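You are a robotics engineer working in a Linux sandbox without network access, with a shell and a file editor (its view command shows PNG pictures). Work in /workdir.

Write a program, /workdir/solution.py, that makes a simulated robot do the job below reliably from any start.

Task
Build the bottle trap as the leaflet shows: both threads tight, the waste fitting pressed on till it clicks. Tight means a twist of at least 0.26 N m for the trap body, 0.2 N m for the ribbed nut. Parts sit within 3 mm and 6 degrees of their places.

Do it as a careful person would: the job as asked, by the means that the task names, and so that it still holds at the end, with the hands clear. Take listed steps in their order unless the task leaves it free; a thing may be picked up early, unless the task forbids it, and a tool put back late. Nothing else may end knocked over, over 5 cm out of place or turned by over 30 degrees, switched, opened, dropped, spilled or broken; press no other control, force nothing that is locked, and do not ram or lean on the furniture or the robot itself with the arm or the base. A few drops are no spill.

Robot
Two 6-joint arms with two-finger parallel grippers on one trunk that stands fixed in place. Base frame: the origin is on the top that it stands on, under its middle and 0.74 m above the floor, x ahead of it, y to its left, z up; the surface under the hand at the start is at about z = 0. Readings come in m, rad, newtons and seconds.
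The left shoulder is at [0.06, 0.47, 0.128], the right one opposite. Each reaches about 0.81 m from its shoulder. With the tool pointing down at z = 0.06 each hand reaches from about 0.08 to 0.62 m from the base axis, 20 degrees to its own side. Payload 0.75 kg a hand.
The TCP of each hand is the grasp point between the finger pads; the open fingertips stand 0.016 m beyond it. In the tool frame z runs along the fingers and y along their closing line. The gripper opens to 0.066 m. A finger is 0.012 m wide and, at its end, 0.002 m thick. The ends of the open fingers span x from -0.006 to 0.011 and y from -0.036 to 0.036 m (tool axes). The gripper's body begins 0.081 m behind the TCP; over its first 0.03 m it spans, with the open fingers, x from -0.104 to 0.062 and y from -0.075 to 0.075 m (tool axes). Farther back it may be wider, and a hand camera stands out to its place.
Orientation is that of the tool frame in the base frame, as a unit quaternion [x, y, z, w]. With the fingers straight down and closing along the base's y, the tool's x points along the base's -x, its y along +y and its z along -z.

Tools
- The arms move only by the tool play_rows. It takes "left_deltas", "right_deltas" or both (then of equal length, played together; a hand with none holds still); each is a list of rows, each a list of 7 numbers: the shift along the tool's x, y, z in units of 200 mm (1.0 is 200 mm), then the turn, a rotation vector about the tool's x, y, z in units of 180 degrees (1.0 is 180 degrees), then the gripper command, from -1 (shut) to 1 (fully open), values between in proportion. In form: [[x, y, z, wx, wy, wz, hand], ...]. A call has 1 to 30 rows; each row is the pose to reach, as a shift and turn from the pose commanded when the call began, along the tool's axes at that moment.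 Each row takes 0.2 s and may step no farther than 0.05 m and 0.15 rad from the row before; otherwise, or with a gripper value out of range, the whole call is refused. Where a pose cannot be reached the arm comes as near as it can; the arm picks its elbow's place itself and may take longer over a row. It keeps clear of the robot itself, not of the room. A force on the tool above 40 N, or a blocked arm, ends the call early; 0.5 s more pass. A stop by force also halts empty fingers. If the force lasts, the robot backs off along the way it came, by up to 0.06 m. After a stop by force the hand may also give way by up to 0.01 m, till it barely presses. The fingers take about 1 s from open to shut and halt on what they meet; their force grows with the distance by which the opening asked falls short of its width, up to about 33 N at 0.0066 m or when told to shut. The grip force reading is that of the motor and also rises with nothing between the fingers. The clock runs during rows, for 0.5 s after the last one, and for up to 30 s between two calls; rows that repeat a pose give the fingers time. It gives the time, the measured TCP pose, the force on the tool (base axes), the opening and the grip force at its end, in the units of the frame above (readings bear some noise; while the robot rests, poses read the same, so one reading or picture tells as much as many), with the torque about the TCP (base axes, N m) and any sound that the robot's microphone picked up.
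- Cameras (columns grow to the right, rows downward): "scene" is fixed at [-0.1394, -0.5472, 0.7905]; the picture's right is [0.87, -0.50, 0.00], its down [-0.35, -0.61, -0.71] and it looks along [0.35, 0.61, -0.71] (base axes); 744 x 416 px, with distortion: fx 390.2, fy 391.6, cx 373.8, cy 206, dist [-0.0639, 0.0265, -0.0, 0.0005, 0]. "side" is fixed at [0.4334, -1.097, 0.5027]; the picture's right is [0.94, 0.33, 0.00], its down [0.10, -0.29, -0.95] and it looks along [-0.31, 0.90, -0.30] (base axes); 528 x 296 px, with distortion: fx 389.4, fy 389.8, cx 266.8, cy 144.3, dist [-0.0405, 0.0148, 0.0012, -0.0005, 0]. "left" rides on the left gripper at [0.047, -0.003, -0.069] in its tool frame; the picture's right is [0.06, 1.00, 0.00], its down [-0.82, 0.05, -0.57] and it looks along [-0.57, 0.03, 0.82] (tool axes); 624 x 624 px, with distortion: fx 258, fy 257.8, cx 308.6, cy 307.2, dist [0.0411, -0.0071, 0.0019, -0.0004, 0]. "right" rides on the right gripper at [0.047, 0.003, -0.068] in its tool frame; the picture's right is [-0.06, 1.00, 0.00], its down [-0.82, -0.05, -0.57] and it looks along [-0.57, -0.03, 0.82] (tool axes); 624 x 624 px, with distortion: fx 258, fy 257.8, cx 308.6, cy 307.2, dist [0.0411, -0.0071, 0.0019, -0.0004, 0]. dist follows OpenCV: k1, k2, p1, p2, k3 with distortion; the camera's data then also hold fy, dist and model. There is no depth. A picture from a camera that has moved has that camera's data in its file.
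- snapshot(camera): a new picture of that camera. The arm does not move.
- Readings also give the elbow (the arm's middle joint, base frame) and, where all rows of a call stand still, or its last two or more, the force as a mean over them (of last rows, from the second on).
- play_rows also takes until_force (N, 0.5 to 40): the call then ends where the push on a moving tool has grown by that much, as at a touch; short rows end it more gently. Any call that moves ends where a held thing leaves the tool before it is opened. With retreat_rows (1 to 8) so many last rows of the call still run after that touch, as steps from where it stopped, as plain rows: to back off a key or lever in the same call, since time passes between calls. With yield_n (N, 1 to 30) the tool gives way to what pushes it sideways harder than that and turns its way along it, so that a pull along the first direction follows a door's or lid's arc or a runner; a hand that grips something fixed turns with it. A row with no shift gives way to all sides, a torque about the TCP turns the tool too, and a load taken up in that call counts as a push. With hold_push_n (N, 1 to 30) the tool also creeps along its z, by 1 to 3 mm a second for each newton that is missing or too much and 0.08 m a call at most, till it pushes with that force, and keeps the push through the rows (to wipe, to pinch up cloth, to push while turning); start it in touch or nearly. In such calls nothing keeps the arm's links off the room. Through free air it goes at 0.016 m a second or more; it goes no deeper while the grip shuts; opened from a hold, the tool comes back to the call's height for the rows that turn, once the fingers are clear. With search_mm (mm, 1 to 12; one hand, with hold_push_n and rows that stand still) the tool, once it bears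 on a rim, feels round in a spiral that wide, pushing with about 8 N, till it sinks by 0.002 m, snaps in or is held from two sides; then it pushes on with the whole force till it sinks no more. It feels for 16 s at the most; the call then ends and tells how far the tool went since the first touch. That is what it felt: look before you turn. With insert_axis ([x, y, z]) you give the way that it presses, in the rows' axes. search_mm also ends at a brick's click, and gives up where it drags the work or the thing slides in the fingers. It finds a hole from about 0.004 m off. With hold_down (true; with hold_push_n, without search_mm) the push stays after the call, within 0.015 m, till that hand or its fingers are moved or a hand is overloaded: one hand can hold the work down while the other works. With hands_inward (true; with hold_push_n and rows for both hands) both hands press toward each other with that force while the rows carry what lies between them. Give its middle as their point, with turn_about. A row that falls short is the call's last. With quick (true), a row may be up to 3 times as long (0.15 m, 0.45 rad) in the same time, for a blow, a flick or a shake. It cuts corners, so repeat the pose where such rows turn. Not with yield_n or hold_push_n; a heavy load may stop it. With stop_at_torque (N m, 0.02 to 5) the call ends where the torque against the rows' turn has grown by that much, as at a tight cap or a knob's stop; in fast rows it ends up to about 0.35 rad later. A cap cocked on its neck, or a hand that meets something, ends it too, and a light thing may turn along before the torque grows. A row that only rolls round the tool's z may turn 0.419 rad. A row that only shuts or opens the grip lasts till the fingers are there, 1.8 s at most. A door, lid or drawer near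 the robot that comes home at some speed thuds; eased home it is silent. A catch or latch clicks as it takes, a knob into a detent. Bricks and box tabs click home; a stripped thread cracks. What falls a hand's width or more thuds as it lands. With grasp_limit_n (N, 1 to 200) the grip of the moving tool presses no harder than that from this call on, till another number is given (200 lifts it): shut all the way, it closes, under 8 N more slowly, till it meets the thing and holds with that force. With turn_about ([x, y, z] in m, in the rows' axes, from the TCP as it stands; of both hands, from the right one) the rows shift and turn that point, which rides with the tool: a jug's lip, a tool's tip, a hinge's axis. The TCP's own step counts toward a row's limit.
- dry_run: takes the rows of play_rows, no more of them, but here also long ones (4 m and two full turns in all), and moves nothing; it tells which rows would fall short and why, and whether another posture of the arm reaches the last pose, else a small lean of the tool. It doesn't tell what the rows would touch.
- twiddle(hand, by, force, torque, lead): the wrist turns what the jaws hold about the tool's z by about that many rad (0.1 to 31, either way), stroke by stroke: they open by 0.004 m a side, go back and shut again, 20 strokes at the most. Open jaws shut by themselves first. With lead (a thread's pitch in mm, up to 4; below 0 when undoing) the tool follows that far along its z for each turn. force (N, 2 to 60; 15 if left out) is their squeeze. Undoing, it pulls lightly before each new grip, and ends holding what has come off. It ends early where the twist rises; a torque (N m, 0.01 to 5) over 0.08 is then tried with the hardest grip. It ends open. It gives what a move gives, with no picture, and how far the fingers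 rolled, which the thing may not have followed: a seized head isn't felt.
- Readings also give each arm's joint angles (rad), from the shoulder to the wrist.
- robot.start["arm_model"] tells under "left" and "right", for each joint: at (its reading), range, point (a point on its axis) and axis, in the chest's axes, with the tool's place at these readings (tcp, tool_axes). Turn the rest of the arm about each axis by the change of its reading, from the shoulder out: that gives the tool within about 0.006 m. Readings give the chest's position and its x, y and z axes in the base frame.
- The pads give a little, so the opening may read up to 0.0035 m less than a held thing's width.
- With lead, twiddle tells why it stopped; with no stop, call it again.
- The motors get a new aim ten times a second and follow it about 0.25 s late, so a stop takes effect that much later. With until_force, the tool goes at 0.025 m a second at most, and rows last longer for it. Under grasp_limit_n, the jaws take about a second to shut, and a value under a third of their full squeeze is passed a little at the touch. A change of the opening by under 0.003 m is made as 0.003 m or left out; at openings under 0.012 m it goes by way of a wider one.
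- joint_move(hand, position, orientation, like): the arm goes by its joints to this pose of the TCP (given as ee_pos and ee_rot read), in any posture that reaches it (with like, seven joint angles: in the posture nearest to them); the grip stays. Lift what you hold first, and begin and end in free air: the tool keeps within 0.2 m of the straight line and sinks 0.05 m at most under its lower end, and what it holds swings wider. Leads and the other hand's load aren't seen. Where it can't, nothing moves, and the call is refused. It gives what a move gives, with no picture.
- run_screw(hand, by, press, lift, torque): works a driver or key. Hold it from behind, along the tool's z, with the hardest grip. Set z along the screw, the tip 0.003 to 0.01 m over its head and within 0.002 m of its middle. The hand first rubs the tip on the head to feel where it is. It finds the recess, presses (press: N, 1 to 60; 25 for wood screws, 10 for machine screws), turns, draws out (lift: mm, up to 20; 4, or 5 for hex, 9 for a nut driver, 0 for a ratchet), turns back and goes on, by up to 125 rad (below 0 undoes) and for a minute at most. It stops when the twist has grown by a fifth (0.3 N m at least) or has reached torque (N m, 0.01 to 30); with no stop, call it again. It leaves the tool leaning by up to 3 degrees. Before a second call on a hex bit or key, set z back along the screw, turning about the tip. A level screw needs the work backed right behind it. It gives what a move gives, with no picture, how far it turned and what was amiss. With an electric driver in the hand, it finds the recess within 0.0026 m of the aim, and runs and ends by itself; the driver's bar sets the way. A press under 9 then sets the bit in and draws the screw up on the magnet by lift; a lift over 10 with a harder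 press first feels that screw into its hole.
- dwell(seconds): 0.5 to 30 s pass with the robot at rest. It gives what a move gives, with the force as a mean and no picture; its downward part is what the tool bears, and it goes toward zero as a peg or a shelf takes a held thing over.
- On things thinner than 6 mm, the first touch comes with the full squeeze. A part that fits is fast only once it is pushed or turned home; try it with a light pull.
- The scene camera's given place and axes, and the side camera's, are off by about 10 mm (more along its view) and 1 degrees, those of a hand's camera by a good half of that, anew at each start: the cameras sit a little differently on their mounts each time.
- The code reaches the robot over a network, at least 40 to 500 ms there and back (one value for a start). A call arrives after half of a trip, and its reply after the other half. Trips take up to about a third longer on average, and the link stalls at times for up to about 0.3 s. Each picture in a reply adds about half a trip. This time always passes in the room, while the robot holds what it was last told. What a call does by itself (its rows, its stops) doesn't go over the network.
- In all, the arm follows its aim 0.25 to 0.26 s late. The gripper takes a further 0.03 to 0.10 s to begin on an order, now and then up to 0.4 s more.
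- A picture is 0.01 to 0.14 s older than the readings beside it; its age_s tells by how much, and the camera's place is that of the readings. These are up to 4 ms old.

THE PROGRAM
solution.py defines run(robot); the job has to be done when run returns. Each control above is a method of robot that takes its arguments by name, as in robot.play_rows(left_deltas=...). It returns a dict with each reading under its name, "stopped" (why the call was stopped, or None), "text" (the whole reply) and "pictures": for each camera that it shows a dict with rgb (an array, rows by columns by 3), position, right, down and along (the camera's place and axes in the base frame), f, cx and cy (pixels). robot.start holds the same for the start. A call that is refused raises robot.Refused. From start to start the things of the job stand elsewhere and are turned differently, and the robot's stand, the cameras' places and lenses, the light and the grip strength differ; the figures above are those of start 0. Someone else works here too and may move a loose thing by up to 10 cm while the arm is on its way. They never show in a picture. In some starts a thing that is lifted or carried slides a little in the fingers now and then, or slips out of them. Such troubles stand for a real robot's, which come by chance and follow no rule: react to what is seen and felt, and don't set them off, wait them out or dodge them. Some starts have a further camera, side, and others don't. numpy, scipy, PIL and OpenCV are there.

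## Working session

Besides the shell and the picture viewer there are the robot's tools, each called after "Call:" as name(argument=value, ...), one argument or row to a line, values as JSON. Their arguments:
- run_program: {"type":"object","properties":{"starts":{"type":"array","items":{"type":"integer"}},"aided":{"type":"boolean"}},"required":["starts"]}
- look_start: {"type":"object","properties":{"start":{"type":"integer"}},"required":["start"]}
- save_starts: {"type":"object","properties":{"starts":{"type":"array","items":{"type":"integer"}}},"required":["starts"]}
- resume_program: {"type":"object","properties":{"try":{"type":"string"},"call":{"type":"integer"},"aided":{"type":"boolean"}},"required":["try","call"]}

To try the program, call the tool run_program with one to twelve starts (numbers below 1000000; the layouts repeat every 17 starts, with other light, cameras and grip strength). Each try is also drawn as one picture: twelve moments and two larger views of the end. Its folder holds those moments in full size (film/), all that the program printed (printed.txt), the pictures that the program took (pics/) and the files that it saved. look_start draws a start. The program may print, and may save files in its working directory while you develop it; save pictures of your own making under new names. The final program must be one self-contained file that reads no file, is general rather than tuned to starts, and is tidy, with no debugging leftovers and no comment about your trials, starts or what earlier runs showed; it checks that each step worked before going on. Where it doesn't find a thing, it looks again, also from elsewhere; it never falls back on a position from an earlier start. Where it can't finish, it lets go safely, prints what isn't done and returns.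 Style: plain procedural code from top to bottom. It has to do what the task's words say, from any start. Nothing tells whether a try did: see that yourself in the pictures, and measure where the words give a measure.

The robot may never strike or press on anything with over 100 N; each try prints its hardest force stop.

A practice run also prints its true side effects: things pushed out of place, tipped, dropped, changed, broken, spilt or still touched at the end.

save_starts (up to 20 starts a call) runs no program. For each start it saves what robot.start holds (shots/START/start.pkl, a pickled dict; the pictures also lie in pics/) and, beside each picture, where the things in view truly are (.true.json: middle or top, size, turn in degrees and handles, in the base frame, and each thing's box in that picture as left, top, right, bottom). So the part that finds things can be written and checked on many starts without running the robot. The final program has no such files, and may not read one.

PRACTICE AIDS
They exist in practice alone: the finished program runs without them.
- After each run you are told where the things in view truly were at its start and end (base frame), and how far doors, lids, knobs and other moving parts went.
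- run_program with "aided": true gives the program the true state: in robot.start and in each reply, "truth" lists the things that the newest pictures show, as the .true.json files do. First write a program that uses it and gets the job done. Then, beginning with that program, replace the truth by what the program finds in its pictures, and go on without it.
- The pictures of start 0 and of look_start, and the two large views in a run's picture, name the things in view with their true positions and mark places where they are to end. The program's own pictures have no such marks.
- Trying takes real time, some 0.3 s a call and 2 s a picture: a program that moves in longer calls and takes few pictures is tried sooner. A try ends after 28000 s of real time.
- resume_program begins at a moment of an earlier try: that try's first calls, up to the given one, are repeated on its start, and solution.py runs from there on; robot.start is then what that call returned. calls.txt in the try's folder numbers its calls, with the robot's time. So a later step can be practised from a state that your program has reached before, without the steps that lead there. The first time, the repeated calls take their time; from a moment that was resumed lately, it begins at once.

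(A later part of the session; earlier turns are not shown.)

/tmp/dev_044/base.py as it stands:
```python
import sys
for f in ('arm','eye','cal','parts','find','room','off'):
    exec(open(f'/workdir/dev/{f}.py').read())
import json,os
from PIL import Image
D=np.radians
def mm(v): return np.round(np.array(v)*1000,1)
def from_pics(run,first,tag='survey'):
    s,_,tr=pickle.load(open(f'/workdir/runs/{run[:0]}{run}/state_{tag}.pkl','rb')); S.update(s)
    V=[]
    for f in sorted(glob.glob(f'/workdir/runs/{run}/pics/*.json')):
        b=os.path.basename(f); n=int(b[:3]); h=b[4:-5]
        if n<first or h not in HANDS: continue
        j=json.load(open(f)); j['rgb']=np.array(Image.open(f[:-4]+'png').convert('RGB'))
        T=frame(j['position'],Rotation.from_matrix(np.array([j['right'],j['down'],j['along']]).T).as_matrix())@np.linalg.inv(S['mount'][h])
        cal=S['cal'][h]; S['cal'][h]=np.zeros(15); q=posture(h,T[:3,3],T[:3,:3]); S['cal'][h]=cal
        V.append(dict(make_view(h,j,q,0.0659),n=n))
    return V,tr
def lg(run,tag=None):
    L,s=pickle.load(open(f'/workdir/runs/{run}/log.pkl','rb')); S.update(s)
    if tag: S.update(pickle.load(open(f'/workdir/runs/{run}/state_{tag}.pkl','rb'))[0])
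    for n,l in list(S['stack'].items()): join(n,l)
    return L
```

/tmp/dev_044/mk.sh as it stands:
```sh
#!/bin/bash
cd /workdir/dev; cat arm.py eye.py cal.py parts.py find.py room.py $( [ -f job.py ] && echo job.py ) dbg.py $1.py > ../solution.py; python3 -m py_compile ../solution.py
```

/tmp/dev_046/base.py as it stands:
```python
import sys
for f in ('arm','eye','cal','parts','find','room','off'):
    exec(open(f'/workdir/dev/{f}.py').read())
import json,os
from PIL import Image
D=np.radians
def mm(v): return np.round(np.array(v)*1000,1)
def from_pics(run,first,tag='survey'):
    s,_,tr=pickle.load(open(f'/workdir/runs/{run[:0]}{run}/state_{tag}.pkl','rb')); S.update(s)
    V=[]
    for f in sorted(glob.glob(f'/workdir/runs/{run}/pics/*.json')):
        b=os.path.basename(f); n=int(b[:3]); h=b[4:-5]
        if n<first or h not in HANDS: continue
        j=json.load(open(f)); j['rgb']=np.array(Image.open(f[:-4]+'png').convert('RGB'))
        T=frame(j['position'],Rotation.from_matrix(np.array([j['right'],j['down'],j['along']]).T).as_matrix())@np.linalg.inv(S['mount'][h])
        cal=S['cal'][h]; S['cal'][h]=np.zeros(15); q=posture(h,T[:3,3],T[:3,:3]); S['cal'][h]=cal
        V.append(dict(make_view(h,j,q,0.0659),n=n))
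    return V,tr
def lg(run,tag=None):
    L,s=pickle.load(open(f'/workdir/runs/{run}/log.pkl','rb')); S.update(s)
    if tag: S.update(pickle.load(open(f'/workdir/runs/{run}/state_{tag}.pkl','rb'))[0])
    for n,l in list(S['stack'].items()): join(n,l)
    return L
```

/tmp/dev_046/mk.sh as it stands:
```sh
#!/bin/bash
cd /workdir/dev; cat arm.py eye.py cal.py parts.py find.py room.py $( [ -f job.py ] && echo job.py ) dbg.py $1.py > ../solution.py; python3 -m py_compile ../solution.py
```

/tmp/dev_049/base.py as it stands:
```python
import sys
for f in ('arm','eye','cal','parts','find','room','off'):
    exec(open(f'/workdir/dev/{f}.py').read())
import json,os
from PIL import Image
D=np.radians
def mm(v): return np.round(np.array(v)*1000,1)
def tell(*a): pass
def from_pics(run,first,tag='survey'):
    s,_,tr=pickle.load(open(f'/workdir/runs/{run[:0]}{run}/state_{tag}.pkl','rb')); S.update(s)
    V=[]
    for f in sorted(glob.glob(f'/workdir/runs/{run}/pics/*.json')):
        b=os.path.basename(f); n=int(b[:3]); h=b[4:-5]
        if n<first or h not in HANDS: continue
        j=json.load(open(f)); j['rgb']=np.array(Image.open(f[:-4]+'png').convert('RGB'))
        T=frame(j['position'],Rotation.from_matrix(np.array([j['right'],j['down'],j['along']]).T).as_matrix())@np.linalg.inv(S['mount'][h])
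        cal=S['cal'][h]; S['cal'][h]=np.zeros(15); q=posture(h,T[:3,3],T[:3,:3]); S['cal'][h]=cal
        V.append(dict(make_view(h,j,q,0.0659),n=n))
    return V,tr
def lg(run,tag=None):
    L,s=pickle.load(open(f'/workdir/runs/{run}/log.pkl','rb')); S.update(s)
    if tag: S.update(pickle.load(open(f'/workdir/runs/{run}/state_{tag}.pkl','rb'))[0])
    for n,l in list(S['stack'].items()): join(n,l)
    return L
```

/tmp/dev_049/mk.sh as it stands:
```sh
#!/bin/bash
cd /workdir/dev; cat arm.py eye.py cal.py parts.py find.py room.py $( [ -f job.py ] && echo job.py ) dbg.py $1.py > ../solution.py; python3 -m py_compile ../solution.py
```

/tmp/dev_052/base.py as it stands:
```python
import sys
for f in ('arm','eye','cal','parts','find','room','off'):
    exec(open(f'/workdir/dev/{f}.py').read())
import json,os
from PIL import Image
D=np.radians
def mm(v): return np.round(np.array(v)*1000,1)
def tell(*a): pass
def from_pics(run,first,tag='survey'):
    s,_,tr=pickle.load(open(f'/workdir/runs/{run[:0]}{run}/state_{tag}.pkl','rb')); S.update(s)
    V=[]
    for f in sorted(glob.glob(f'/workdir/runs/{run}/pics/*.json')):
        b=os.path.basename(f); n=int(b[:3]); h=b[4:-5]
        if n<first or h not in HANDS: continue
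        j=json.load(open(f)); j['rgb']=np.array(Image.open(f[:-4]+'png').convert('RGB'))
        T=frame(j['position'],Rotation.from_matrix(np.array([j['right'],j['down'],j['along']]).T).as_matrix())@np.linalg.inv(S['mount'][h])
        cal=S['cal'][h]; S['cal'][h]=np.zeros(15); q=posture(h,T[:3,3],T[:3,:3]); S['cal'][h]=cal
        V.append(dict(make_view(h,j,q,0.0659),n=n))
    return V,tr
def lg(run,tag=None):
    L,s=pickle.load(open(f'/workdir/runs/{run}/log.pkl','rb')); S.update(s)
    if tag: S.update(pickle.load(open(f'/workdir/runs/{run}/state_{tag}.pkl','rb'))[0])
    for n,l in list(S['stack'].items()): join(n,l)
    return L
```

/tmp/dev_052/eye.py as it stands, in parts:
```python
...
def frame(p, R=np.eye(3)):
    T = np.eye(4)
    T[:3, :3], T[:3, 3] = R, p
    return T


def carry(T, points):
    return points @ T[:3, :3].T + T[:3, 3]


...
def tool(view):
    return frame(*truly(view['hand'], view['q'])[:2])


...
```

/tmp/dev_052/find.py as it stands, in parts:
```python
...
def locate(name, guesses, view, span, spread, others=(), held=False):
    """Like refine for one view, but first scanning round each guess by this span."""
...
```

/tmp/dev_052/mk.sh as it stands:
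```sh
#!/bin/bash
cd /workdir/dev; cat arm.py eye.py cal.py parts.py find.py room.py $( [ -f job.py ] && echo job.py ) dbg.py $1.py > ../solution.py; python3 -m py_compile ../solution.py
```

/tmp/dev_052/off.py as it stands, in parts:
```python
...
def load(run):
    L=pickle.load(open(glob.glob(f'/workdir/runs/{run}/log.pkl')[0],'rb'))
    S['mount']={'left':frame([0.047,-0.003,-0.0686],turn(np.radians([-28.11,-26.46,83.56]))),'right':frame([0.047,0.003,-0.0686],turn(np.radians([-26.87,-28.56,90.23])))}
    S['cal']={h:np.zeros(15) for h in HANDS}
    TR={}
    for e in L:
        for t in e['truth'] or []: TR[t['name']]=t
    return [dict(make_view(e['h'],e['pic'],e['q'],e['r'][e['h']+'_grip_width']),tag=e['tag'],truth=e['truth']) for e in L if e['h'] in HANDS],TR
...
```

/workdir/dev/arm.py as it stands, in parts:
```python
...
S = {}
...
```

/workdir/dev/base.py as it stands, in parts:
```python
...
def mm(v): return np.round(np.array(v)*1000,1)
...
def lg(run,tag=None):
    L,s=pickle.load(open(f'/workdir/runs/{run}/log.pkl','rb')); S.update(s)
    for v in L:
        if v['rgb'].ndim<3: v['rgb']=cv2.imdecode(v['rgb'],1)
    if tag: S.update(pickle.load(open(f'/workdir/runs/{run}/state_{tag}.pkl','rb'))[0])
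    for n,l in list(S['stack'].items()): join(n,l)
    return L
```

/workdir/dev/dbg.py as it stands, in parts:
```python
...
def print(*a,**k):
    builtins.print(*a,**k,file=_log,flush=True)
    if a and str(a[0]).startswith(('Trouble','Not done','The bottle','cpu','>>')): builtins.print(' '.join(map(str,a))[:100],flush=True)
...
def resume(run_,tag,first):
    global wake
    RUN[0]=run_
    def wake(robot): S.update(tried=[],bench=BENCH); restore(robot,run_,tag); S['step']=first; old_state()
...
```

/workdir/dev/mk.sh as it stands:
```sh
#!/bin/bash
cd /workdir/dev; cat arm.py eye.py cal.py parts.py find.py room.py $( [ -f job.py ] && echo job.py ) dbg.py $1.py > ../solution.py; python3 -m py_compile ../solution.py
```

View /tmp/m1.png

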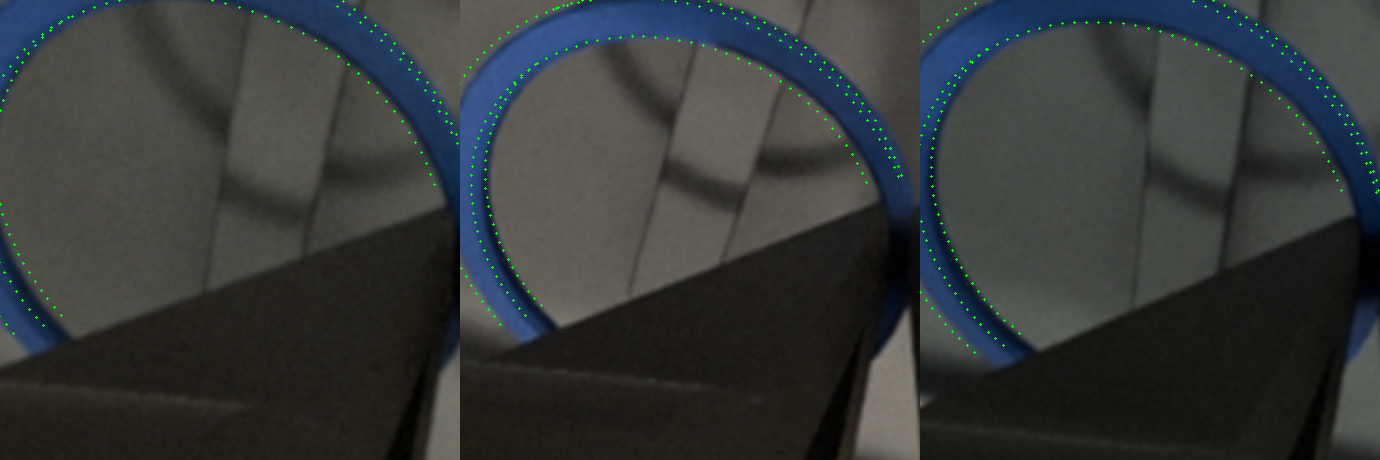

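```bash
cd /workdir; grep -h -B1 "held washer" runs/052_start8[5-9]/log.txt | grep -v "^--" | cut -c1-170 | head -70; diff /tmp/dev_052/job.py dev/job.py | head -120; python3 - <<'E'
import pickle
L,s=pickle.load(open('/workdir/runs/053_start86/log.pkl','rb'))
for v in L[1:6]:
    print(v['n'],[t for k,t in v['truth'].items() if k.endswith('washer')])
E
```

```text
#456 764s shut right p [  58.3 -184.1   29.7] z [0.2 0.1] q5 0.9 F [-0.5, 0.6, -0.2] T [-0.05, 0.07, -0.07] w 0.034 g 3.5
   squeeze 0.88   held washer [ 3.5  0.  17. ] tilt [-0.2 -0. ] moved [-0.4  0.   0.2] w 0.034 0.73
   squeeze 0.9   held washer [ 3.3  0.  17.6] tilt [-0.2 -0. ] moved [-0.2  0.   0.6] w 0.034 0.71
   sight stack [167.2  -0.6  -0.2] moved [ 0.6 -0.8 -0.2] tilt [0.2 0.1] 0.42
   squeeze 0.9   held washer [ 3.2  0.  17.8] tilt [-0.2 -0. ] moved [-0.1  0.   0.2] w 0.034 0.72
   place washer [ 125. -180.    4.] -20 cost -11.4
   squeeze 0.98   held washer [ 0.8  0.  17.9] tilt [-0.2 -0. ] moved [-2.4  0.   0.1] w 0.0352 0.48
#530 895s shut right p [ 126.8 -180.5   20.6] z [-0.3 -0.3] q5 0.31 F [-1.4, -2.6, 1.1] T [-0.38, 0.03, 0.05] w 0.0332 g 3.9
   squeeze 0.88   held washer [ 3.9 -0.  17.3] tilt [0.4 0. ] moved [-0.   0.   0.3] w 0.0332 0.76
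   squeeze 0.88   held washer [ 3.8 -0.  17.6] tilt [0.4 0. ] moved [-0.1  0.   0.2] w 0.0332 0.69
   sight stack [168.3  -1.8  -0.6] moved [ 1.  -1.2 -0.4] tilt [-0.2 -0. ] 0.45
   squeeze 0.88   held washer [ 3.8 -0.  17.6] tilt [0.4 0. ] moved [0. 0. 0.] w 0.0332 0.7
   place washer [ 125. -180.    4.] -20 cost -10.9
   squeeze 1.0   held washer [-1.  -0.  14.3] tilt [25.  0.] moved [-4.8  0.  -3.3] w 0.0344 0.57
#610 1035s shut right p [ 121.1 -177.9   20.6] z [-0.  -0.4] q5 -0.35 F [-0.8, 3.3, -0.9] T [0.14, -0.03, -0.02] w 0.0348 g 3.2
   squeeze 0.92   held washer [ 3.6 -0.  17.1] tilt [0.4 0. ] moved [-0.2  0.   0.4] w 0.0348 0.66
   squeeze 0.92   held washer [ 3.4 -0.  17.4] tilt [0.4 0. ] moved [-0.2  0.   0.3] w 0.0348 0.67
   sight stack [168.7  -1.1  -0.8] moved [ 0.4  0.7 -0.3] tilt [0.  0.2] 0.42
   squeeze 0.92   held washer [ 3.5 -0.  17.4] tilt [0.4 0. ] moved [0. 0. 0.] w 0.0348 0.71
   place washer [ 125. -180.    4.] -20 cost -11.2
   squeeze 1.0   held washer [-1.9 -0.  16.7] tilt [11.1  0. ] moved [-5.4  0.  -0.7] w 0.0364 0.49
#679 1162s shut right p [ 122.8 -179.9   20. ] z [-0.4 -0. ] q5 -0.38 F [-2.1, 3.2, 10.9] T [-0.42, 0.44, -0.07] w 0.0408 g 1.0
   squeeze 0.76   held washer [ 5.9 -0.  16.8] tilt [0.2 0. ] moved [2.5 0.  0. ] w 0.0 0.0
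      at <lambda> > drop_in > bring > grasp > need call 682
   squeeze 0.72   held washer [ 6.1 -0.  16.8] tilt [0.2 0. ] moved [ 2.7  0.  -0. ] w 0.0 0.0
#773 1318s shut right p [ 126.3 -180.    21.2] z [ 0.1 -0.4] q5 0.33 F [-0.5, -3.0, 0.7] T [0.3, -0.11, 0.09] w 0.036 g 1.2
   squeeze 0.96   held washer [ 3.6  0.  17.3] tilt [ 0.4 -0. ] moved [0.6 0.  0.3] w 0.036 0.75
   squeeze 0.96   held washer [ 3.6  0.  17.5] tilt [ 0.4 -0. ] moved [-0.1  0.   0.2] w 0.036 0.68
   sight stack [170.  -1.  -1.] moved [ 1.2  0.1 -0.1] tilt [ 0.2 -0. ] 0.43
   squeeze 0.98   held washer [ 3.4  0.  17.8] tilt [ 0.4 -0. ] moved [-0.2  0.   0.3] w 0.036 0.71
   place washer [ 125. -180.    4.] -20 cost -11.2
   squeeze 1.0   held washer [ 1.8  0.  14.1] tilt [18.8 -0. ] moved [-1.6  0.  -3.7] w 0.036 0.57
#854 1461s shut right p [ 125.6 -181.9   20.9] z [-0.2 -0. ] q5 -0.2 F [-0.3, 1.1, 0.4] T [0.18, -0.1, 0.06] w 0.0356 g 1.7
   squeeze 0.94   held washer [ 3.6 -0.  17.3] tilt [0.1 0. ] moved [0.  0.  0.3] w 0.0356 0.69
   squeeze 0.94   held washer [ 3.5 -0.  17.4] tilt [0.1 0. ] moved [-0.1  0.   0.2] w 0.0356 0.69
   sight stack [170.2  -2.4  -1.2] moved [ 0.2 -1.3 -0.2] tilt [0.6 0.1] 0.5
   squeeze 0.96   held washer [ 3.3 -0.  17.8] tilt [0.1 0. ] moved [-0.1  0.   0.3] w 0.0356 0.71
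   place washer [ 125. -180.    4.] -20 cost -11.4
   squeeze 1.0   held washer [ 1.9 -0.  18.1] tilt [0.1 0. ] moved [-1.4  0.   0.3] w 0.0376 0.56
#929 1595s shut right p [ 122.6 -178.    21.2] z [-0.5 -0.4] q5 -0.37 F [-0.3, -1.7, -0.2] T [0.26, -0.09, 0.02] w 0.0336 g 3.7
   squeeze 0.88   held washer [ 3.7 -0.  17.5] tilt [0.3 0. ] moved [-0.1  0.   0.3] w 0.0336 0.68
   squeeze 0.88   held washer [ 3.5 -0.  17.7] tilt [0.3 0. ] moved [-0.1  0.   0.2] w 0.0336 0.67
   sight stack [172.3  -2.9  -1.3] moved [ 2.1 -0.6 -0.1] tilt [ 0.3 -0.1] 0.48
   squeeze 0.88   held washer [ 3.6 -0.  17.7] tilt [0.3 0. ] moved [ 0.  0. -0.] w 0.0336 0.7
   place washer [ 125. -180.    4.] -20 cost -11.2
   squeeze 1.0   held washer [ 1.9 -0.  14. ] tilt [19.4  0. ] moved [-1.6  0.  -3.7] w 0.0384 0.56
#1005 1732s shut right p [ 123.  -179.2   21. ] z [ 0.  -0.2] q5 -0.37 F [0.5, 1.8, -0.1] T [0.2, -0.09, 0.06] w 0.0356 g 1.3
   squeeze 0.94   held washer [ 3.3  0.  17.4] tilt [ 0.2 -0. ] moved [0.1 0.  0.4] w 0.0356 0.69
   squeeze 0.94   held washer [ 3.2  0.  17.6] tilt [ 0.2 -0. ] moved [-0.1  0.   0.2] w 0.0356 0.68
   sight stack [174.2  -3.7  -1.4] moved [ 2.  -0.8 -0.1] tilt [-0.1 -0.1] 0.43
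   squeeze 0.94   held washer [ 3.3  0.  17.5] tilt [ 0.2 -0. ] moved [ 0.1  0.  -0. ] w 0.0356 0.71
TRIAL 6 hook_x 1.2 ok z 0.167 tilt 6 second [-0.3 -0.4 -0.1] 0.6 err [-1.   0.7] d [ 1.3 -0. ] w 0.0372 trace [[0.2, 0.2, -2.9], [0.4, 0.7, 2.2], [-1.8, 0.5, 1.4], [-1.3,
   squeeze 1.0   held washer [ 4.   0.  14.5] tilt [ 3.7 -0. ] moved [ 0.7  0.  -3. ] w 0.0372 0.7
   sight stack [172.6  -3.9  -1.5] moved [-1.6 -0.3 -0.1] tilt [0.6 0.1] 0.49
   squeeze 1.0   held washer [ 4.1  0.  14.5] tilt [ 3.7 -0. ] moved [0.1 0.  0. ] w 0.0372 0.71
TRIAL 7 straight 0.7 ok z 0.165 tilt 6 second [-0.3  0.3 -0.1] 0.68 err [-0.7 -0.2] d [0. 0.] w 0.0372 trace [[0.0, -0.6, -3.7], [-0.4, 0.6, 3.0], [-0.7, 0.7, 10.5]]
   squeeze 1.0   held washer [ 4.   0.  14.5] tilt [ 3.7 -0. ] moved [-0.1  0.  -0. ] w 0.0372 0.66
   sight stack [172.6  -3.5  -1.6] moved [ 0.   0.5 -0.1] tilt [0.5 0. ] 0.56
   squeeze 1.0   held washer [ 4.2  0.  14.5] tilt [ 3.7 -0. ] moved [0.1 0.  0. ] w 0.0372 0.72
TRIAL 8 straight 0 ok z 0.165 tilt 7 second [-0.7 -0.1 -0.1] 0.69 err [0. 0.] d [0. 0.] w 0.0372 trace [[0.3, -0.5, -3.9], [-0.4, -0.4, 1.3], [-1.1, -0.1, 10.2]]
   squeeze 1.0   held washer [ 4.   0.  14.5] tilt [ 3.7 -0. ] moved [-0.1  0.   0. ] w 0.0372 0.65
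   sight stack [172.9  -3.5  -1.7] moved [ 0.3 -0.  -0.1] tilt [ 0.5 -0.1] 0.52
   squeeze 1.0   held washer [ 4.2  0.  14.5] tilt [ 3.7 -0. ] moved [ 0.2  0.  -0. ] w 0.0372 0.71
TRIAL 9 hook_y 1.2 ok z 0.165 tilt 7 second [-0.2 -0.2 -0.1] 0.7 err [-0.9 -0.7] d [-0.  -1.3] w 0.0372 trace [[-0.5, -2.2, -3.8], [-0.9, -1.1, 1.5], [-1.2, 0.6, 1.2], [-
   squeeze 0.96   held washer [ 5.1  0.  14.3] tilt [ 3.7 -0. ] moved [ 1.   0.  -0.2] w 0.0372 0.55
   sight stack [172.5  -4.   -1.7] moved [-0.4 -0.5 -0. ] tilt [0.5 0.1] 0.54
   squeeze 0.94   held washer [ 5.1  0.  14.3] tilt [ 3.7 -0. ] moved [-0.  0. -0.] w 0.0372 0.59
TRIAL 10 hook_x 1.2 ok z 0.166 tilt 5 second [-0.9 -0.1 -0.1] 0.69 err [-0.1  1.2] d [1.3 0. ] w 0.0376 trace [[1.4, 0.7, -3.8], [0.4, 0.3, 3.9], [-2.0, 0.8, 3.7], [-1.9,
   squeeze 1.0   held washer [ 4.6  0.  14.4] tilt [ 3.7 -0. ] moved [-0.5  0.   0.1] w 0.0376 0.55
   sight stack [173.   -2.9  -1.8] moved [ 0.5  1.1 -0. ] tilt [ 0.6 -0.1] 0.54
5,6c5
< PAD = np.array([0.003, 0.0, 0.008])
< GENTLE = 1.5
---
> PAD, TIP = np.array([0.003, 0.0, 0.008]), np.array([0.0035, 0.0, 0.0135])
8,10c7,9
< # How a part is taken along its axis: the TCP's height over its base, and the width that the fingers meet.
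< GRIPS = {'cup': (0.036, 0.056), 'ring': (0.0165, 0.003), 'body': (0.081, 0.0386), 'tube': (0.095, 0.0322),
<          'washer': (0.0165, 0.039), 'nut': (0.026, 0.049), 'fitting': (0.044, 0.056), 'strainer': (0.027, 0.013)}
---
> # How a part is taken along its axis: the height over its base of the TCP (of TIP for a rubber ring), and the width that the fingers meet.
> GRIPS = {'cup': (0.036, 0.056), 'ring': (0.003, 0.003), 'body': (0.081, 0.0386), 'tube': (0.095, 0.0322),
>          'washer': (0.0052, 0.003), 'nut': (0.026, 0.049), 'fitting': (0.044, 0.056), 'strainer': (0.027, 0.013)}
18c17
<     The soft sealing ring is taken by its wall, so that it stays round; a rubber ring that stands on edge, by its faces.
---
>     A rubber ring is taken by its wall, so that it stays round, or by its faces if it stands on edge.
22c21
<     sides, ways = (0.0017 - GIRTH[name], GIRTH[name] - 0.0017) if name == 'ring' else (0.0,), []
---
>     pitches, ways = np.radians([*range(-170, -10, 10), *range(20, 180, 10)] if slanted else []), []
24,30c23,29
<         ways += [(axes @ down(yaw), np.array([0.0035 * (name in HUE), side, 0]), level + height, width) for side in sides]
<         if slanted and name in HUE:
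<             ways.append((axes @ down(yaw, 0, np.pi / 2), np.array([0.0035, 0, GIRTH[name] + 0.011]), HEIGHT[name] / 2, HEIGHT[name]))
<         for pitch in np.radians([*range(-170, -10, 10), *range(20, 180, 10)]) if slanted and piece in WAISTS else []:
<             R = axes @ down(yaw, pitch)
<             if abs(R[2, 1]) < 0.36:
<                 ways.append((R, PAD, level + WAISTS[piece], width))
---
>         if name in HUE:
>             ways += [(axes @ down(yaw, pitch), TIP + [0, side * (GIRTH[name] - 0.0016), 0], height, width)
>                      for pitch in [0, *pitches[np.abs(pitches) < 0.9]] for side in (-1, 1)]
>             ways += [(axes @ down(yaw, 0, np.pi / 2), TIP + UP * (GIRTH[name] - 0.0025), HEIGHT[name] / 2, HEIGHT[name])] * slanted
>         else:
>             ways.append((axes @ down(yaw), np.zeros(3), level + height, width))
>             ways += [(R, PAD, level + WAISTS[piece], width) for R in (axes @ down(yaw, pitch) for pitch in pitches) if abs(R[2, 1]) < 0.36]
36c35
<     if T[2, 2] < -0.97:
---
>     if T[2, 2] < (-0.55 if name in HUE else -0.97):
69c68,69
<         room = gaps(np.vstack([points, spread - 0.03 * R[:, 2], spread - 0.06 * R[:, 2], points + 0.04 * UP]))
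---
>         above = [np.vstack([points[k::3], spread[k::3] - 0.045 * R[:, 2]]) + 0.04 * (k + 1) * UP for k in range(3)]
>         room = gaps(np.vstack([points, spread - 0.03 * R[:, 2], spread - 0.06 * R[:, 2], *above]))
72c72,74
<         if below < -0.003 or (own < 0.001 and not along and name not in HUE):
---
>         if below < -0.003 or any(gap < -0.008 for part, gap in room.items() if part not in movable):
>             continue
>         if own < 0.001 and not along and name not in HUE:
84c86
<         if route(hand, place[:3, 3], way[0], 0.04) and route(hand, approach(name, way, 0.024), way[0]):
---
>         if route(hand, place[:3, 3], way[0], 0.04, True) and route(hand, approach(name, way, 0.024), way[0], strict=True):
108c110
<     shut(hand, GENTLE if name == 'washer' else 200)
---
>     shut(hand)
139c141
<         region = SIDE[hand] * (spot[1] - S['bench'][1]) > 0.08 if SIDE[hand] * wish[1] > 0.05 else abs(spot[1]) < 0.07
---
>         region = SIDE[hand] * (spot[1] - S['bench'][1]) > 0.08 if SIDE[hand] * wish[1] > 0.05 else abs(spot[1]) < (0.03 if name in ('cup', 'stack') else 0.07)
152c154
<         if route(hand, *tool_for(hand, frame(spot), yaw), 0.05):
---
>         if route(hand, *tool_for(hand, frame(spot), yaw), 0.05, True):
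184c186
<     for hand in (first, other(first)):
---
>     for count, hand in enumerate((first, other(first)) * 2):
190c192
<         if way:
---
>         if way and (blocker != 'stack' or count > 1):
295a298
> DIP = 0.003
298,300c301,303
< def offer(hand, level, yaw):
<     """Look at the held part and at the stack together, and line the part up just above this level."""
<     above = HEIGHT['stack'] + 0.014
---
> def offer(hand):
>     """Look at the held part and at the stack together, and bring the part over the stack; gives the hand's yaw."""
>     above, yaw = HEIGHT['stack'] + 0.014, SIDE[hand] * np.pi / 2 * ('body' in S['stack'])
307,308c310,337
<     line(hand, *tool_for(hand, on_stack(level + 0.004), yaw), 0.004)
<     settle(hand, S['held'][hand][1][:3, 3], on_stack(level)[:3, 3], 0.003, 0.0004)
---
>     return yaw
> 
> 
> def line_up(hand, target, yaw):
>     """Bring the held part to where it sinks onto the target by the shoulder alone."""
>     line(hand, *tool_for(hand, frame(UP * 0.004) @ target, yaw), 0.004)
>     settle(hand, S['held'][hand][1][:3, 3], target[:3, 3], 0.003, 0.0004)
> 
> 
> def over(hand, level):
>     """How high the held part's base is over this level of the stack."""
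>     return placed(hand, S['held'][hand][1][:3, 3])[0][2] - on_stack(level)[2, 3]
> 
> 
> def hook_on(hand):
>     """Hang the held rubber ring's far side over the rim, draw it back until its near side is outside too, and lower it."""
>     yaw = offer(hand)
>     name, T = S['held'][hand]
>     entry, middle = LEVELS[name][0], T[:3, 3]
>     rim, away = on_stack(entry)[:3, 3], pose(hand)[1] @ (middle * [0, 1, 0]) / abs(middle[1])
>     line_up(hand, frame(rim + 0.0018 * away + UP * 0.002, turn(DIP / GIRTH[name] * np.cross(UP, away))), yaw)
>     note(hand, rim, away, 'lined')  #D
>     sink(hand, over(hand, entry - 0.0008))
>     note(hand, rim, away, 'hung')  #D
>     slide(hand, middle, rim - 0.0012 * away)
>     note(hand, rim, away, 'drawn')  #D
>     sink(hand, over(hand, entry - DIP - (T[2, 3] - 0.016)))
>     note(hand, rim, away, 'lowered')  #D
315,321c344,346
<     yaw = SIDE[hand] * np.pi / 2 * ('body' in S['stack'])
400 [{'name': 'rubber washer', 'centre': [0.072, -0.211, 0.015], 'size': [0.039, 0.039, 0.006], 'yaw': -75.0, 'tilt': 0, 'foot_top_z': [0.012, 0.018]}]
403 [{'name': 'rubber washer', 'centre': [0.072, -0.211, 0.015], 'size': [0.039, 0.039, 0.006], 'yaw': -75.0, 'tilt': 0, 'foot_top_z': [0.012, 0.018]}]
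410 [{'name': 'rubber washer', 'centre': [0.071, -0.21, 0.046], 'size': [0.039, 0.039, 0.006], 'yaw': -75.0, 'tilt': 0, 'foot_top_z': [0.043, 0.049]}]
412 [{'name': 'rubber washer', 'centre': [0.071, -0.209, 0.047], 'size': [0.039, 0.039, 0.006], 'yaw': -75.0, 'tilt': 0, 'foot_top_z': [0.044, 0.05]}]
427 [{'name': 'rubber washer', 'centre': [0.071, -0.209, 0.015], 'size': [0.039, 0.039, 0.006], 'yaw': -75.0, 'tilt': 0, 'foot_top_z': [0.012, 0.018]}]
```

```bash
cd /workdir; cat > /tmp/t2.py <<'E'
exec(open('/workdir/dev/base.py').read())
L=lg('053_start86')
S['things']={}
off=np.array([0.004,0.0003,0.0004])
def tr(v): return [t for k,t in v['truth'].items() if k.endswith('washer')][0]
ims=[]
import itertools
for n,y in ((410,-18),(412,-18),(477,-18),(545,18),(613,18),(684,-18),(754,-18)):
    v=[v for v in L if v['n']==n][0]
    c=carry(np.linalg.inv(tool(v)),np.array(tr(v)['centre'])-off)
    best=[]
    for sy in np.arange(0.66,1.01,0.02):
      for sx in (1,1.05,1.1):
        T=frame([0.0035,y/1000*sy,0.0194],np.diag([sx,-sy,-1]))
        P,share=locate('washer',[T],v,(0.003,0.001,0.002),(0.002,0.001,0.001,0.03,0.03,0),held=True)
        best.append((share,sx,sy,P))
    share,sx,sy,P=max(best,key=lambda b:b[0])
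    print(n,'truth in tool',mm(c),tr(v)['tilt'],'fit',round(share,2),sx,round(sy,2),mm(P[:3,3]),np.degrees(P[:2,2]).round(1))
E
python3 /tmp/t2.py
```

```text
410 truth in tool [  3.8 -16.8  17. ] 0 fit 0.64 1 0.8 [  3.  -14.3  21. ] [0.7 1. ]
412 truth in tool [  3.3 -16.8  16.4] 0 fit 0.67 1 0.8 [  2.9 -14.3  21.2] [0.7 1. ]
477 truth in tool [  3.7 -17.7  15.5] 1 fit 0.67 1 0.78 [  2.6 -13.4  18.3] [0.5 1. ]
545 truth in tool [ 3.2 16.9 14.3] 24 fit 0.72 1.05 0.74 [-0.4 12.1 21.6] [ 0.9 -0.1]
613 truth in tool [ 2.3 17.8 14.5] 159 fit 0.71 1.05 0.78 [ 0.3 12.8 21.6] [ 0.9 -0.8]
684 truth in tool [  3.7 -17.2  14.4] 170 fit 0.68 1 0.7 [  3.  -12.8  20. ] [0.3 0.7]
754 truth in tool [  3.1 -17.6  14.1] 166 fit 0.69 1 0.7 [  2.7 -12.3  18.5] [-0.3  1. ]
```

```bash
cd /workdir/dev; cat > e3.py <<'E'

resume('052_start86','4',5)
STEPS=STEPS[:6]
_inspect=inspect
def inspect(hand,view):
    if S['held'][hand][0]!='washer': return _inspect(hand,view)
    print('   held prior',mm(S['held'][hand][1][:3,3]))
    return True
PATIENCE=2
E
./mk.sh e3
```

```text
(no output)
```

Call:
resume_program(
  try="052_start86",
  call=378,
  aided=true,
)

```text
start 86: the program ran to its end; ended at 1164 s after 353 calls; force stops 0; side effects: none; picture: runs/054_start86/film.png
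truly, at the start (base frame, m): sediment cup middle [0.13, 0.022, 0.024], turned -118.0 degrees; sealing ring middle [0.088, 0.196, 0.014], turned -75.0 degrees; dip tube middle [0.266, 0.191, 0.067], turned 166.0 degrees; rubber washer middle [0.072, -0.211, 0.015], turned -75.0 degrees; waste strainer middle [0.185, -0.273, 0.021], turned -108.0 degrees; trap body middle [0.173, 0.246, 0.043], turned -75.0 degrees; ribbed nut middle [0.103, -0.291, 0.017], turned -75.0 degrees; waste fitting middle [0.199, -0.183, 0.027], turned -75.0 degrees; trap leaflet middle [0.481, -0.027, 0.133], turned -92.0 degrees; trap parts tray middle [0.156, 0.213, 0.009], turned -75.0 degrees; waste parts tray middle [0.151, -0.237, 0.007], turned -75.0 degrees
truly, at the end (base frame, m): sediment cup middle [0.169, 0.002, 0.024], turned -41.0 degrees; sealing ring middle [0.169, 0.003, 0.038], turned 20.0 degrees; dip tube middle [0.169, 0.001, 0.111], turned -138.0 degrees; rubber washer middle [0.169, 0.003, 0.171], turned 151.0 degrees; waste strainer middle [0.185, -0.273, 0.021], turned -108.0 degrees; trap body middle [0.173, -0.011, 0.079], turned -69.0 degrees; ribbed nut middle [0.103, -0.291, 0.017], turned -75.0 degrees; waste fitting middle [0.199, -0.183, 0.027], turned -75.0 degrees; waste parts tray middle [0.151, -0.237, 0.007], turned -75.0 degrees; trap parts tray middle [0.156, 0.213, 0.009], turned -75.0 degrees
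Trouble: the right arm was stopped: stopped in row 7 (right hand): the held thing left the tool; the
Trouble: the washer is not home
Trouble: the washer is not home
Not done: the washer
cpu 54
```

```bash
cd /workdir; cut -c1-220 runs/054_start86/log.txt
```

```text
   grip right washer yaw 2 z [-0.  0. -1.] pitch 0 cost 3.4 None
   side [164.7   1.3   0. ] moved [ 0.2 -0.3  0.2] tilt [ 0.3 -0.2] 0.65 room 15.0
   side miss [-0.1  0.  -1.1]
#391 606s steady left p [165.4  -0.3  85. ] z [ 12.4 -55.9] q5 0.03 F [-0.5, 1.0, 0.3] T [-0.42, -0.07, 0.0] w 0.0522 g 30.1
   grip right washer yaw 2 z [-0.  0. -1.] pitch 0 cost 3.4 None
   sight washer [  67.8 -211.3   12.1] moved [ 0.2  0.1 -0.5] tilt [0. 0.] 0.75
   sight washer [  68.  -211.2   11.6] moved [ 0.2  0.1 -0.5] tilt [0. 0.] 0.74
#406 627s shut right p [  50.4 -207.    31.2] z [-0.1 -0.4] q5 0.04 F [-0.8, -1.3, 0.2] T [0.33, -0.07, 0.05] w 0.0014 g 30.1
   held prior [  3.5 -17.9  19.3]
   held prior [  3.5 -17.9  19.3]
   sight stack [164.1   0.2  -0.5] moved [-0.4 -1.4 -0.3] tilt [-0.1  0.1] 0.68
   hook washer lined [2.2 0.  4.2] F [0.8, 5.4, 1.0] ([0.166, 0.0, 0.18], 8, [0.173, 0.186])
   hook washer hung [ 2.4  0.  -0.4] F [-0.3, 1.6, 0.1] ([0.166, 0.0, 0.177], 3, [0.172, 0.181])
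   hook washer drawn [-0.4 -0.4 -0.1] F [-3.7, -10.7, -8.8] ([0.166, 0.002, 0.177], 4, [0.172, 0.181])
   ! 426 play_rows stopped in row 7 (right hand): the held thing left the tool; the commanded pose is now the measured one
Trouble: the right arm was stopped: stopped in row 7 (right hand): the held thing left the tool; the commanded pose is now the measured one
      at <lambda> > drop_in > bring > hook_on > sink > nudge > play call 426
  sought washer [164.8   3.8 167.2] 0.59 0.62 5
   TRUTH washer [0.166, 0.007, 0.169] yaw -168.0 tilt 46 [0.151, 0.187] 
   grip right washer yaw 7 z [ 0.271 -0.057 -0.961] pitch 50 cost 76.3 stack
   grip left washer yaw 49 z [-0.39  -0.651 -0.651] pitch 30 cost 66.3 stack
   grip right washer yaw 7 z [ 0.271 -0.057 -0.961] pitch 50 cost 76.3 stack
   sight washer [163.5   2.3 166.9] moved [-1.3 -1.5 -0.3] tilt [-5.7 45.8] 0.48
   sight washer [163.3   1.7 166.7] moved [-0.2 -0.6 -0.2] tilt [-4.6 45.9] 0.47
#485 753s shut right p [177.4   8.8 189.1] z [15.3 -3. ] q5 -0.06 F [-0.8, -1.3, 0.9] T [0.16, -0.06, 0.01] w 0.0025 g 30.2
   held prior [ 7.4 17.9 16.7]
   place washer [  85. -100.    0.] -40 cost 1.8
   held prior [ 7.4 17.9 16.7]
   grip right washer yaw 74 z [ 0.  0. -1.] pitch 0 cost 7.2 None
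   side [165.4   2.7  -0.6] moved [ 1.2  2.5 -0. ] tilt [ 0.3 -0. ] 0.68 room 15.0
   side miss [ 0.6  0.2 -0.8]
#516 815s steady left p [165.8   1.6  85.2] z [ 12.4 -55.9] q5 0.03 F [-0.1, 2.3, 0.2] T [-0.23, -0.07, -0.03] w 0.0522 g 30.2
   grip right washer yaw 74 z [ 0.  0. -1.] pitch 0 cost 7.2 None
   sight washer [ 82.3 -98.4  -0.6] moved [-2.  -1.9 -0.6] tilt [0. 0.] 0.81
   sight washer [ 82.1 -98.3  -1.1] moved [-0.2  0.1 -0.5] tilt [0. 0.] 0.81
#530 836s shut right p [  72.3 -113.8   16.9] z [-0.1 -0. ] q5 -1.25 F [0.1, 3.6, 8.6] T [-0.38, -0.04, 0.07] w 0.0014 g 30.0
   held prior [  3.3 -17.9  18.9]
   route right 3 lack [0.  0.  7.8 0.  0.  0.  0.  0.  4.8] [215.2   7.2 205.5] height 47.0
   held prior [  3.3 -17.9  18.9]
   sight stack [165.4   1.3  -0.7] moved [ 1.3  1.1 -0.2] tilt [ 0.1 -0.1] 0.65
   hook washer lined [2.1 0.1 5. ] F [-0.9, -1.4, -1.0] ([0.169, 0.0, 0.182], 9, [0.175, 0.189])
   hook washer hung [ 2.5 -0.  -0.1] F [-0.5, 0.6, -1.3] ([0.169, 0.0, 0.177], 7, [0.171, 0.183])
   hook washer drawn [-0.4  0.1  0.2] F [0.3, 3.0, 0.2] ([0.169, 0.003, 0.177], 8, [0.171, 0.184])
   hook washer lowered [-1.   0.4 -3.4] F [-3.3, -12.1, -5.0] ([0.17, 0.003, 0.176], 2, [0.172, 0.179])
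   sight stack [165.4   2.1  -0.8] moved [-0.1  0.8 -0.1] tilt [ 0.2 -0.2] 0.63
   gauge washer [165.8   2.  116.3] moved [ 0.1  0.3 -3.6] 0.64 False
   TRUTH washer [0.17, 0.008, 0.17] yaw 3.0 tilt 44 [0.149, 0.191] 
   TRUTH cup [0.168, 0.003, 0.024] yaw -39.0 tilt 0 [0.0, 0.048] 
   sight stack [164.6   1.7  -0.9] moved [-0.7 -0.4 -0.1] tilt [ 0.4 -0.2] 0.59
   gauge washer [165.4   1.3 117.3] moved [-0.1  0.1 -2.6] 0.56 False
   TRUTH washer [0.17, 0.008, 0.17] yaw 3.0 tilt 44 [0.149, 0.191] 
   TRUTH cup [0.168, 0.003, 0.024] yaw -39.0 tilt 0 [0.0, 0.048] 
   sight stack [165.1   1.5  -0.9] moved [ 0.4 -0.2 -0. ] tilt [ 0.3 -0.1] 0.58
   gauge washer [165.9   1.5 116.5] moved [ 0.2  0.2 -3.3] 0.57 False
   TRUTH washer [0.17, 0.008, 0.17] yaw 3.0 tilt 44 [0.149, 0.191] 
   TRUTH cup [0.168, 0.003, 0.024] yaw -39.0 tilt 0 [0.0, 0.048] 
Trouble: the washer is not home
      at <lambda> > drop_in > confirm call 572
  sought washer [167.6   4.1 166.3] 0.68 0.64 5
   TRUTH washer [0.17, 0.008, 0.17] yaw 3.0 tilt 44 [0.148, 0.191] 
   grip right washer yaw 11 z [-0.468  0.024 -0.883] pitch 40 cost 71.0 stack
   grip left washer yaw 46 z [-0.376 -0.624 -0.685] pitch 0 cost 38.6 stack
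   grip right washer yaw 11 z [-0.468  0.024 -0.883] pitch 40 cost 71.0 stack
   sight washer [166.6   4.4 166.2] moved [-1.   0.3 -0.1] tilt [18.7 35.9] 0.63
   sight washer [166.7   4.6 166.4] moved [0.1 0.2 0.1] tilt [17.  36.7] 0.66
#630 999s shut right p [159.4  11.4 191.6] z [-26.6   1.8] q5 -0.3 F [1.8, 5.2, -1.0] T [-0.03, 0.04, 0.07] w 0.0018 g 30.3
   held prior [  6.9 -17.9  18.1]
   dry [  66.7 -105.6   18.1] right hand would fall short: row 28 (r (row 28: the arm can't take that pose from this posture; short by 0.055 m and 0.052 rad; another posture of the arm reac
   dry [  66.7 -105.6   18.1] right hand would fall short: row 28 (r (row 28: the arm can't take that pose from this posture; short by 0.055 m and 0.052 rad; another posture of the arm reac
   dry [  66.7 -105.6   18.1] right hand would fall short: row 28 (r (row 28: the arm can't take that pose from this posture; short by 0.054 m and 0.07 rad; another posture of the arm reach
   place washer [  85. -100.    0.] -20 cost -13.6
   held prior [  6.9 -17.9  18.1]
   grip right washer yaw 74 z [ 0.  0. -1.] pitch 0 cost 7.2 None
   side [166.6   1.6  -0.1] moved [1.6 0.1 0.9] tilt [ 0.1 -0.4] 0.65 room 15.0
   side miss [-0.9  0.4 -1.3]
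#665 1061s steady left p [166.7  -0.4  85.7] z [ 12.4 -55.9] q5 0.04 F [-0.2, 1.6, 0.3] T [-0.35, -0.06, 0.01] w 0.0518 g 30.4
   grip right washer yaw 74 z [ 0.  0. -1.] pitch 0 cost 7.2 None
   sight washer [  82.1 -101.5   -0.5] moved [-2.7 -4.  -0.5] tilt [0. 0.] 0.8
   sight washer [  82.1 -101.1   -1. ] moved [-0.   0.3 -0.4] tilt [0. 0.] 0.82
#679 1082s shut right p [  73.3 -117.2   17. ] z [0.2 0. ] q5 -1.25 F [-2.6, -5.5, 3.7] T [0.27, -0.06, 0.01] w 0.0014 g 30.1
   held prior [  2.9 -17.9  18. ]
   route right 3 lack [0.  0.  6.2 0.  0.  0.  0.  0.  3.4] [215.7   8.6 204.2] height 47.6
   held prior [  2.9 -17.9  18. ]
   sight stack [165.9   0.4  -1. ] moved [ 0.8 -1.1 -0.1] tilt [-0.2 -0.1] 0.69
   hook washer lined [ 2.1 -0.3  5.7] F [5.3, 23.5, 6.2] ([0.167, 0.0, 0.181], 9, [0.175, 0.188])
   hook washer hung [ 1.5 -0.   0.3] F [3.6, 13.4, 5.3] ([0.167, 0.0, 0.177], 6, [0.171, 0.182])
   hook washer drawn [-1.6  0.1  0.3] F [1.9, 5.3, 0.9] ([0.168, 0.003, 0.177], 7, [0.171, 0.183])
   hook washer lowered [-3.3 -0.2 -2.5] F [-1.4, -6.8, -2.5] ([0.167, 0.005, 0.175], 2, [0.172, 0.179])
   sight stack [166.7   1.   -1. ] moved [ 0.8  0.5 -0. ] tilt [-0.3 -0.2] 0.6
   gauge washer [166.3   0.8 115.1] moved [ 0.1  0.3 -4.5] 0.6 False
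   TRUTH washer [0.168, 0.003, 0.171] yaw 151.0 tilt 26 [0.156, 0.186] 
   TRUTH cup [0.169, 0.002, 0.024] yaw -41.0 tilt 0 [0.0, 0.048] 
   sight stack [166.1   0.7  -1.1] moved [-0.6 -0.3 -0.1] tilt [-0.2 -0.3] 0.57
   gauge washer [165.4   0.2 116.8] moved [-0.4  0.1 -2.8] 0.55 False
   TRUTH washer [0.168, 0.003, 0.171] yaw 151.0 tilt 26 [0.156, 0.186] 
   TRUTH cup [0.169, 0.002, 0.024] yaw -41.0 tilt 0 [0.0, 0.048] 
   sight stack [166.4   0.6  -1.1] moved [ 0.3 -0.1  0. ] tilt [-0.1 -0.2] 0.58
   gauge washer [166.4   0.1 117.6] moved [ 0.1 -0.1 -2. ] 0.59 False
   TRUTH washer [0.168, 0.003, 0.171] yaw 151.0 tilt 26 [0.156, 0.186] 
   TRUTH cup [0.169, 0.002, 0.024] yaw -41.0 tilt 0 [0.0, 0.048] 
Trouble: the washer is not home
      at <lambda> > drop_in > confirm call 720
Not done: the washer
cpu 54
```

```bash
cd /workdir; grep -n "def shut" -A14 /tmp/dev_052/arm.py; grep -n "def play" -A10 /tmp/dev_052/arm.py; grep -n "def inspect" -A32 /tmp/dev_052/room.py; grep -n "def insert" -A32 /tmp/dev_052/job.py; cat dev/e2.py
```

```text
283:def shut(hand, force=200):
284-    S['grip'][hand] = -1.0
285-    play(hand, [S['aim'][hand]] * (6 if force > 8 else 14), grasp_limit_n=force)
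286-
287-
288-def opening(hand):
289-    return S['now'][hand + '_grip_width']
129:def play(hand, aims, **options):
130-    reply = call('play_rows', **rows_for(hand, aims), **options)
131-    S['aim'][hand] = aims[-1]
132-    S['snapped'] |= 'snap' in reply['text'] or 'click' in reply['text']
133-    if reply['stopped'] or 'out of reach' in reply['text']:
134-        S['adrift'] = set(HANDS)
135-        if 'left the tool' in reply['text'] and hand in S['held']:
136-            S['lost'][S['held'].pop(hand)[0]] = pose(hand)[0]
137-        raise RuntimeError(f'the {hand} arm was stopped: {reply["stopped"] or "out of reach"}')
138-
139-
346:def inspect(hand, view):
347-    """See how the part sits in the fingers, which make a rubber ring oval; tells whether it is there."""
348-    name, T = S['held'][hand]
349-    shapes, span, spread = [T], (0.004, 0.004, 0.004), (0.002, 0.002, 0.002, 0.05, 0.05, 0.05)
350-    if name in HUE:
351-        shapes = [np.diag([1, squeeze, 1, 1]) @ T for squeeze in np.arange(1.0, 0.69, -0.02)]
352-        span, spread = (0.003, 0, 0), (0.002, 0.0003, 0.0005, 0, 0, 0)
353-    P, share = locate(name, shapes, view, span, spread, held=True)
354-    if share < SURE + 0.1:
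355-        pivots = [frame(PAD) @ frame(0, turn([0, angle, 0])) @ frame(-PAD) for angle in np.arange(-0.45, 0.5, 0.1)]
356-        slid, more = locate(name, [pivot @ shape for pivot in pivots for shape in shapes[::2]], view,
357-                            (0.006, span[1] / 2, 0.003 if name in HUE else 0.008), (*spread[:4], 0.05, spread[5]), held=True)
358-        if more > max(share + 0.1, SURE):
359-            P, share = slid, more
360-    if name in HUE:
361-        share *= tint(name, tool(view) @ P, [view])
362-        print('   squeeze', round(np.linalg.norm(P[1, :3]), 2), end='')  #D
363-        P[1] = T[1]
364-    print('   held', name, mm(P[:3, 3]), 'tilt', np.degrees(P[:2, 2]).round(1), 'moved', mm(P[:3, 3] - T[:3, 3]), 'w', opening(hand), round(share, 2))  #D
365-    if share >= SEEN:
366-        S['held'][hand] = name, P
367-    return share >= SEEN
368-
369-
370-def join(name, level):
371-    """Count the part as a piece of the stack, with its base at this level; with None, no longer."""
372-    S['stack'] = {part: z for part, z in {**S['stack'], name: level}.items() if z is not None}
373-    PIECES['stack'] = [(piece, frame(UP * z) @ inner) for part, z in S['stack'].items() for piece, inner in PIECES[part]]
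374-    HEIGHT['stack'] = max(z + HEIGHT[part] for part, z in S['stack'].items())
375-
376-
377-def seated(name, T, level):
378-    """The same for a part that has the pose T; the body's outlet tells how the stack is turned."""
311:def insert(hand):
312-    """Lower the held part onto the stack until it rests there."""
313-    name = S['held'][hand][0]
314-    entry, rest, _ = LEVELS[name]
315-    yaw = SIDE[hand] * np.pi / 2 * ('body' in S['stack'])
316-
317-    def over(level):
318-        return placed(hand, S['held'][hand][1][:3, 3])[0][2] - on_stack(level)[2, 3]
319-
320-    for _ in range(3):
321-        offer(hand, entry, yaw)
322-        tell(name, 'cup', 'tube')  #D
323-        short = sink(hand, over(max(rest, entry - 0.008)))
324-        print('   entered', mm(short), mm(over(rest)))  #D
325-        if short < 0.003 and over(rest) > 0.002:
326-            line(hand, *tool_for(hand, on_stack(rest), yaw), 0.004)
327-            sink(hand, over(rest))
328-        print('   rests', mm(over(rest))); rep(hand)  #D
329-        if over(rest) < 0.003:
330-            return
331-        line(hand, *tool_for(hand, on_stack(HEIGHT['stack'] + 0.012), yaw), 0.004)
332-    raise RuntimeError(f'the {name} does not go on')
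333-
334-
335-def bring(name):
336-    """Put a part on the stack, unless it is there already, and keep hold of it; gives the hand.
337-
338-    The hand beside the trap's tray does the first parts, and then steadies the stack for the other.
339-    """
340-    early = name in ('ring', 'body', 'tube')
341-    hand = S['holder'] if early else other(S['holder'])
342-    recover(name)
343-    if name not in S['stack']:

PATIENCE=22
_insert=insert
def slide(hand, spot):
    p, J = placed(hand, S['held'][hand][1][:3, 3])
    nudge(hand, np.r_[0, 0, 0, np.linalg.solve(J[:2, 3:5], (spot - p)[:2]), 0])
def insert(hand):
    name=S['held'][hand][0]
    if name!='washer': return _insert(hand)
    entry,rest,_=LEVELS[name]; yaw=SIDE[hand]*np.pi/2
    def at(): return placed(hand,S['held'][hand][1][:3,3])[0]
    while True:
        k=S['k']=S.get('k',-1)+1
        rng=np.random.default_rng(int(S['now']['clock']*1000))
        variant,size=[('straight',0),('hook_y',1.2),('hook_x',1.2),('straight',0.7)][k%4] if k<12 else ('hook_y',0)
        offer(hand,entry,yaw)
        view=look(hand); T=S['held'][hand][1]; R=pose(hand)[1]
        G=on_stack(S['stack']['tube'])
        P,share=locate('tube',[G],view,(0.002,0.002,0),(0.001,0.001,0.0003,0,0,0),rest_of_stack('tube')+[('washer',tool(view)@T)])
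        inspect(hand,view); T=S['held'][hand][1]
        a=rng.uniform(0,2*np.pi); err=size*1e-3*np.array([np.cos(a),np.sin(a),0])
        top=on_stack(entry)[:3,3]+(P-G)[:3,3]*[1,1,0]
        goal=top+R@err
        d={'straight':np.zeros(3),'hook_y':R[:,1]*np.sign(rng.normal()),'hook_x':R[:,0]*np.sign(rng.normal())}[variant]*0.0013
        settle(hand,T[:3,3],goal+d,0.003,0.0003)
        trace=[]
        def note(): trace.append(list(map(float,mm((at()-top)@R))))
        note()
        if variant!='straight':
            sink(hand,at()[2]-top[2]+0.002); note()
            slide(hand,goal-d); note()
            sink(hand,at()[2]-top[2]+0.005); note()
            slide(hand,goal); note()
        else:
            sink(hand,at()[2]-top[2]+0.002); note()
        sink(hand,at()[2]-top[2]+0.011); note()
        call('snapshot',camera=hand); t=TT('washer'); ok=t['centre'][2]<0.1695 and t['tilt']<9
        print('TRIAL',k,variant,size,'ok' if ok else 'FAIL','z',t['centre'][2],'tilt',t['tilt'],'second',mm((P-G)[:3,3]@R),round(share,2),'err',mm(err[:2]),'d',mm(d@R)[:2],'w',opening(hand),'trace',trace)
        if k>=12 and ok:
            line(hand,*tool_for(hand,on_stack(rest),yaw),0.004); return
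        line(hand,*tool_for(hand,on_stack(HEIGHT['stack']+0.014),yaw),0.004)
        need(ok,'trial failed')
```

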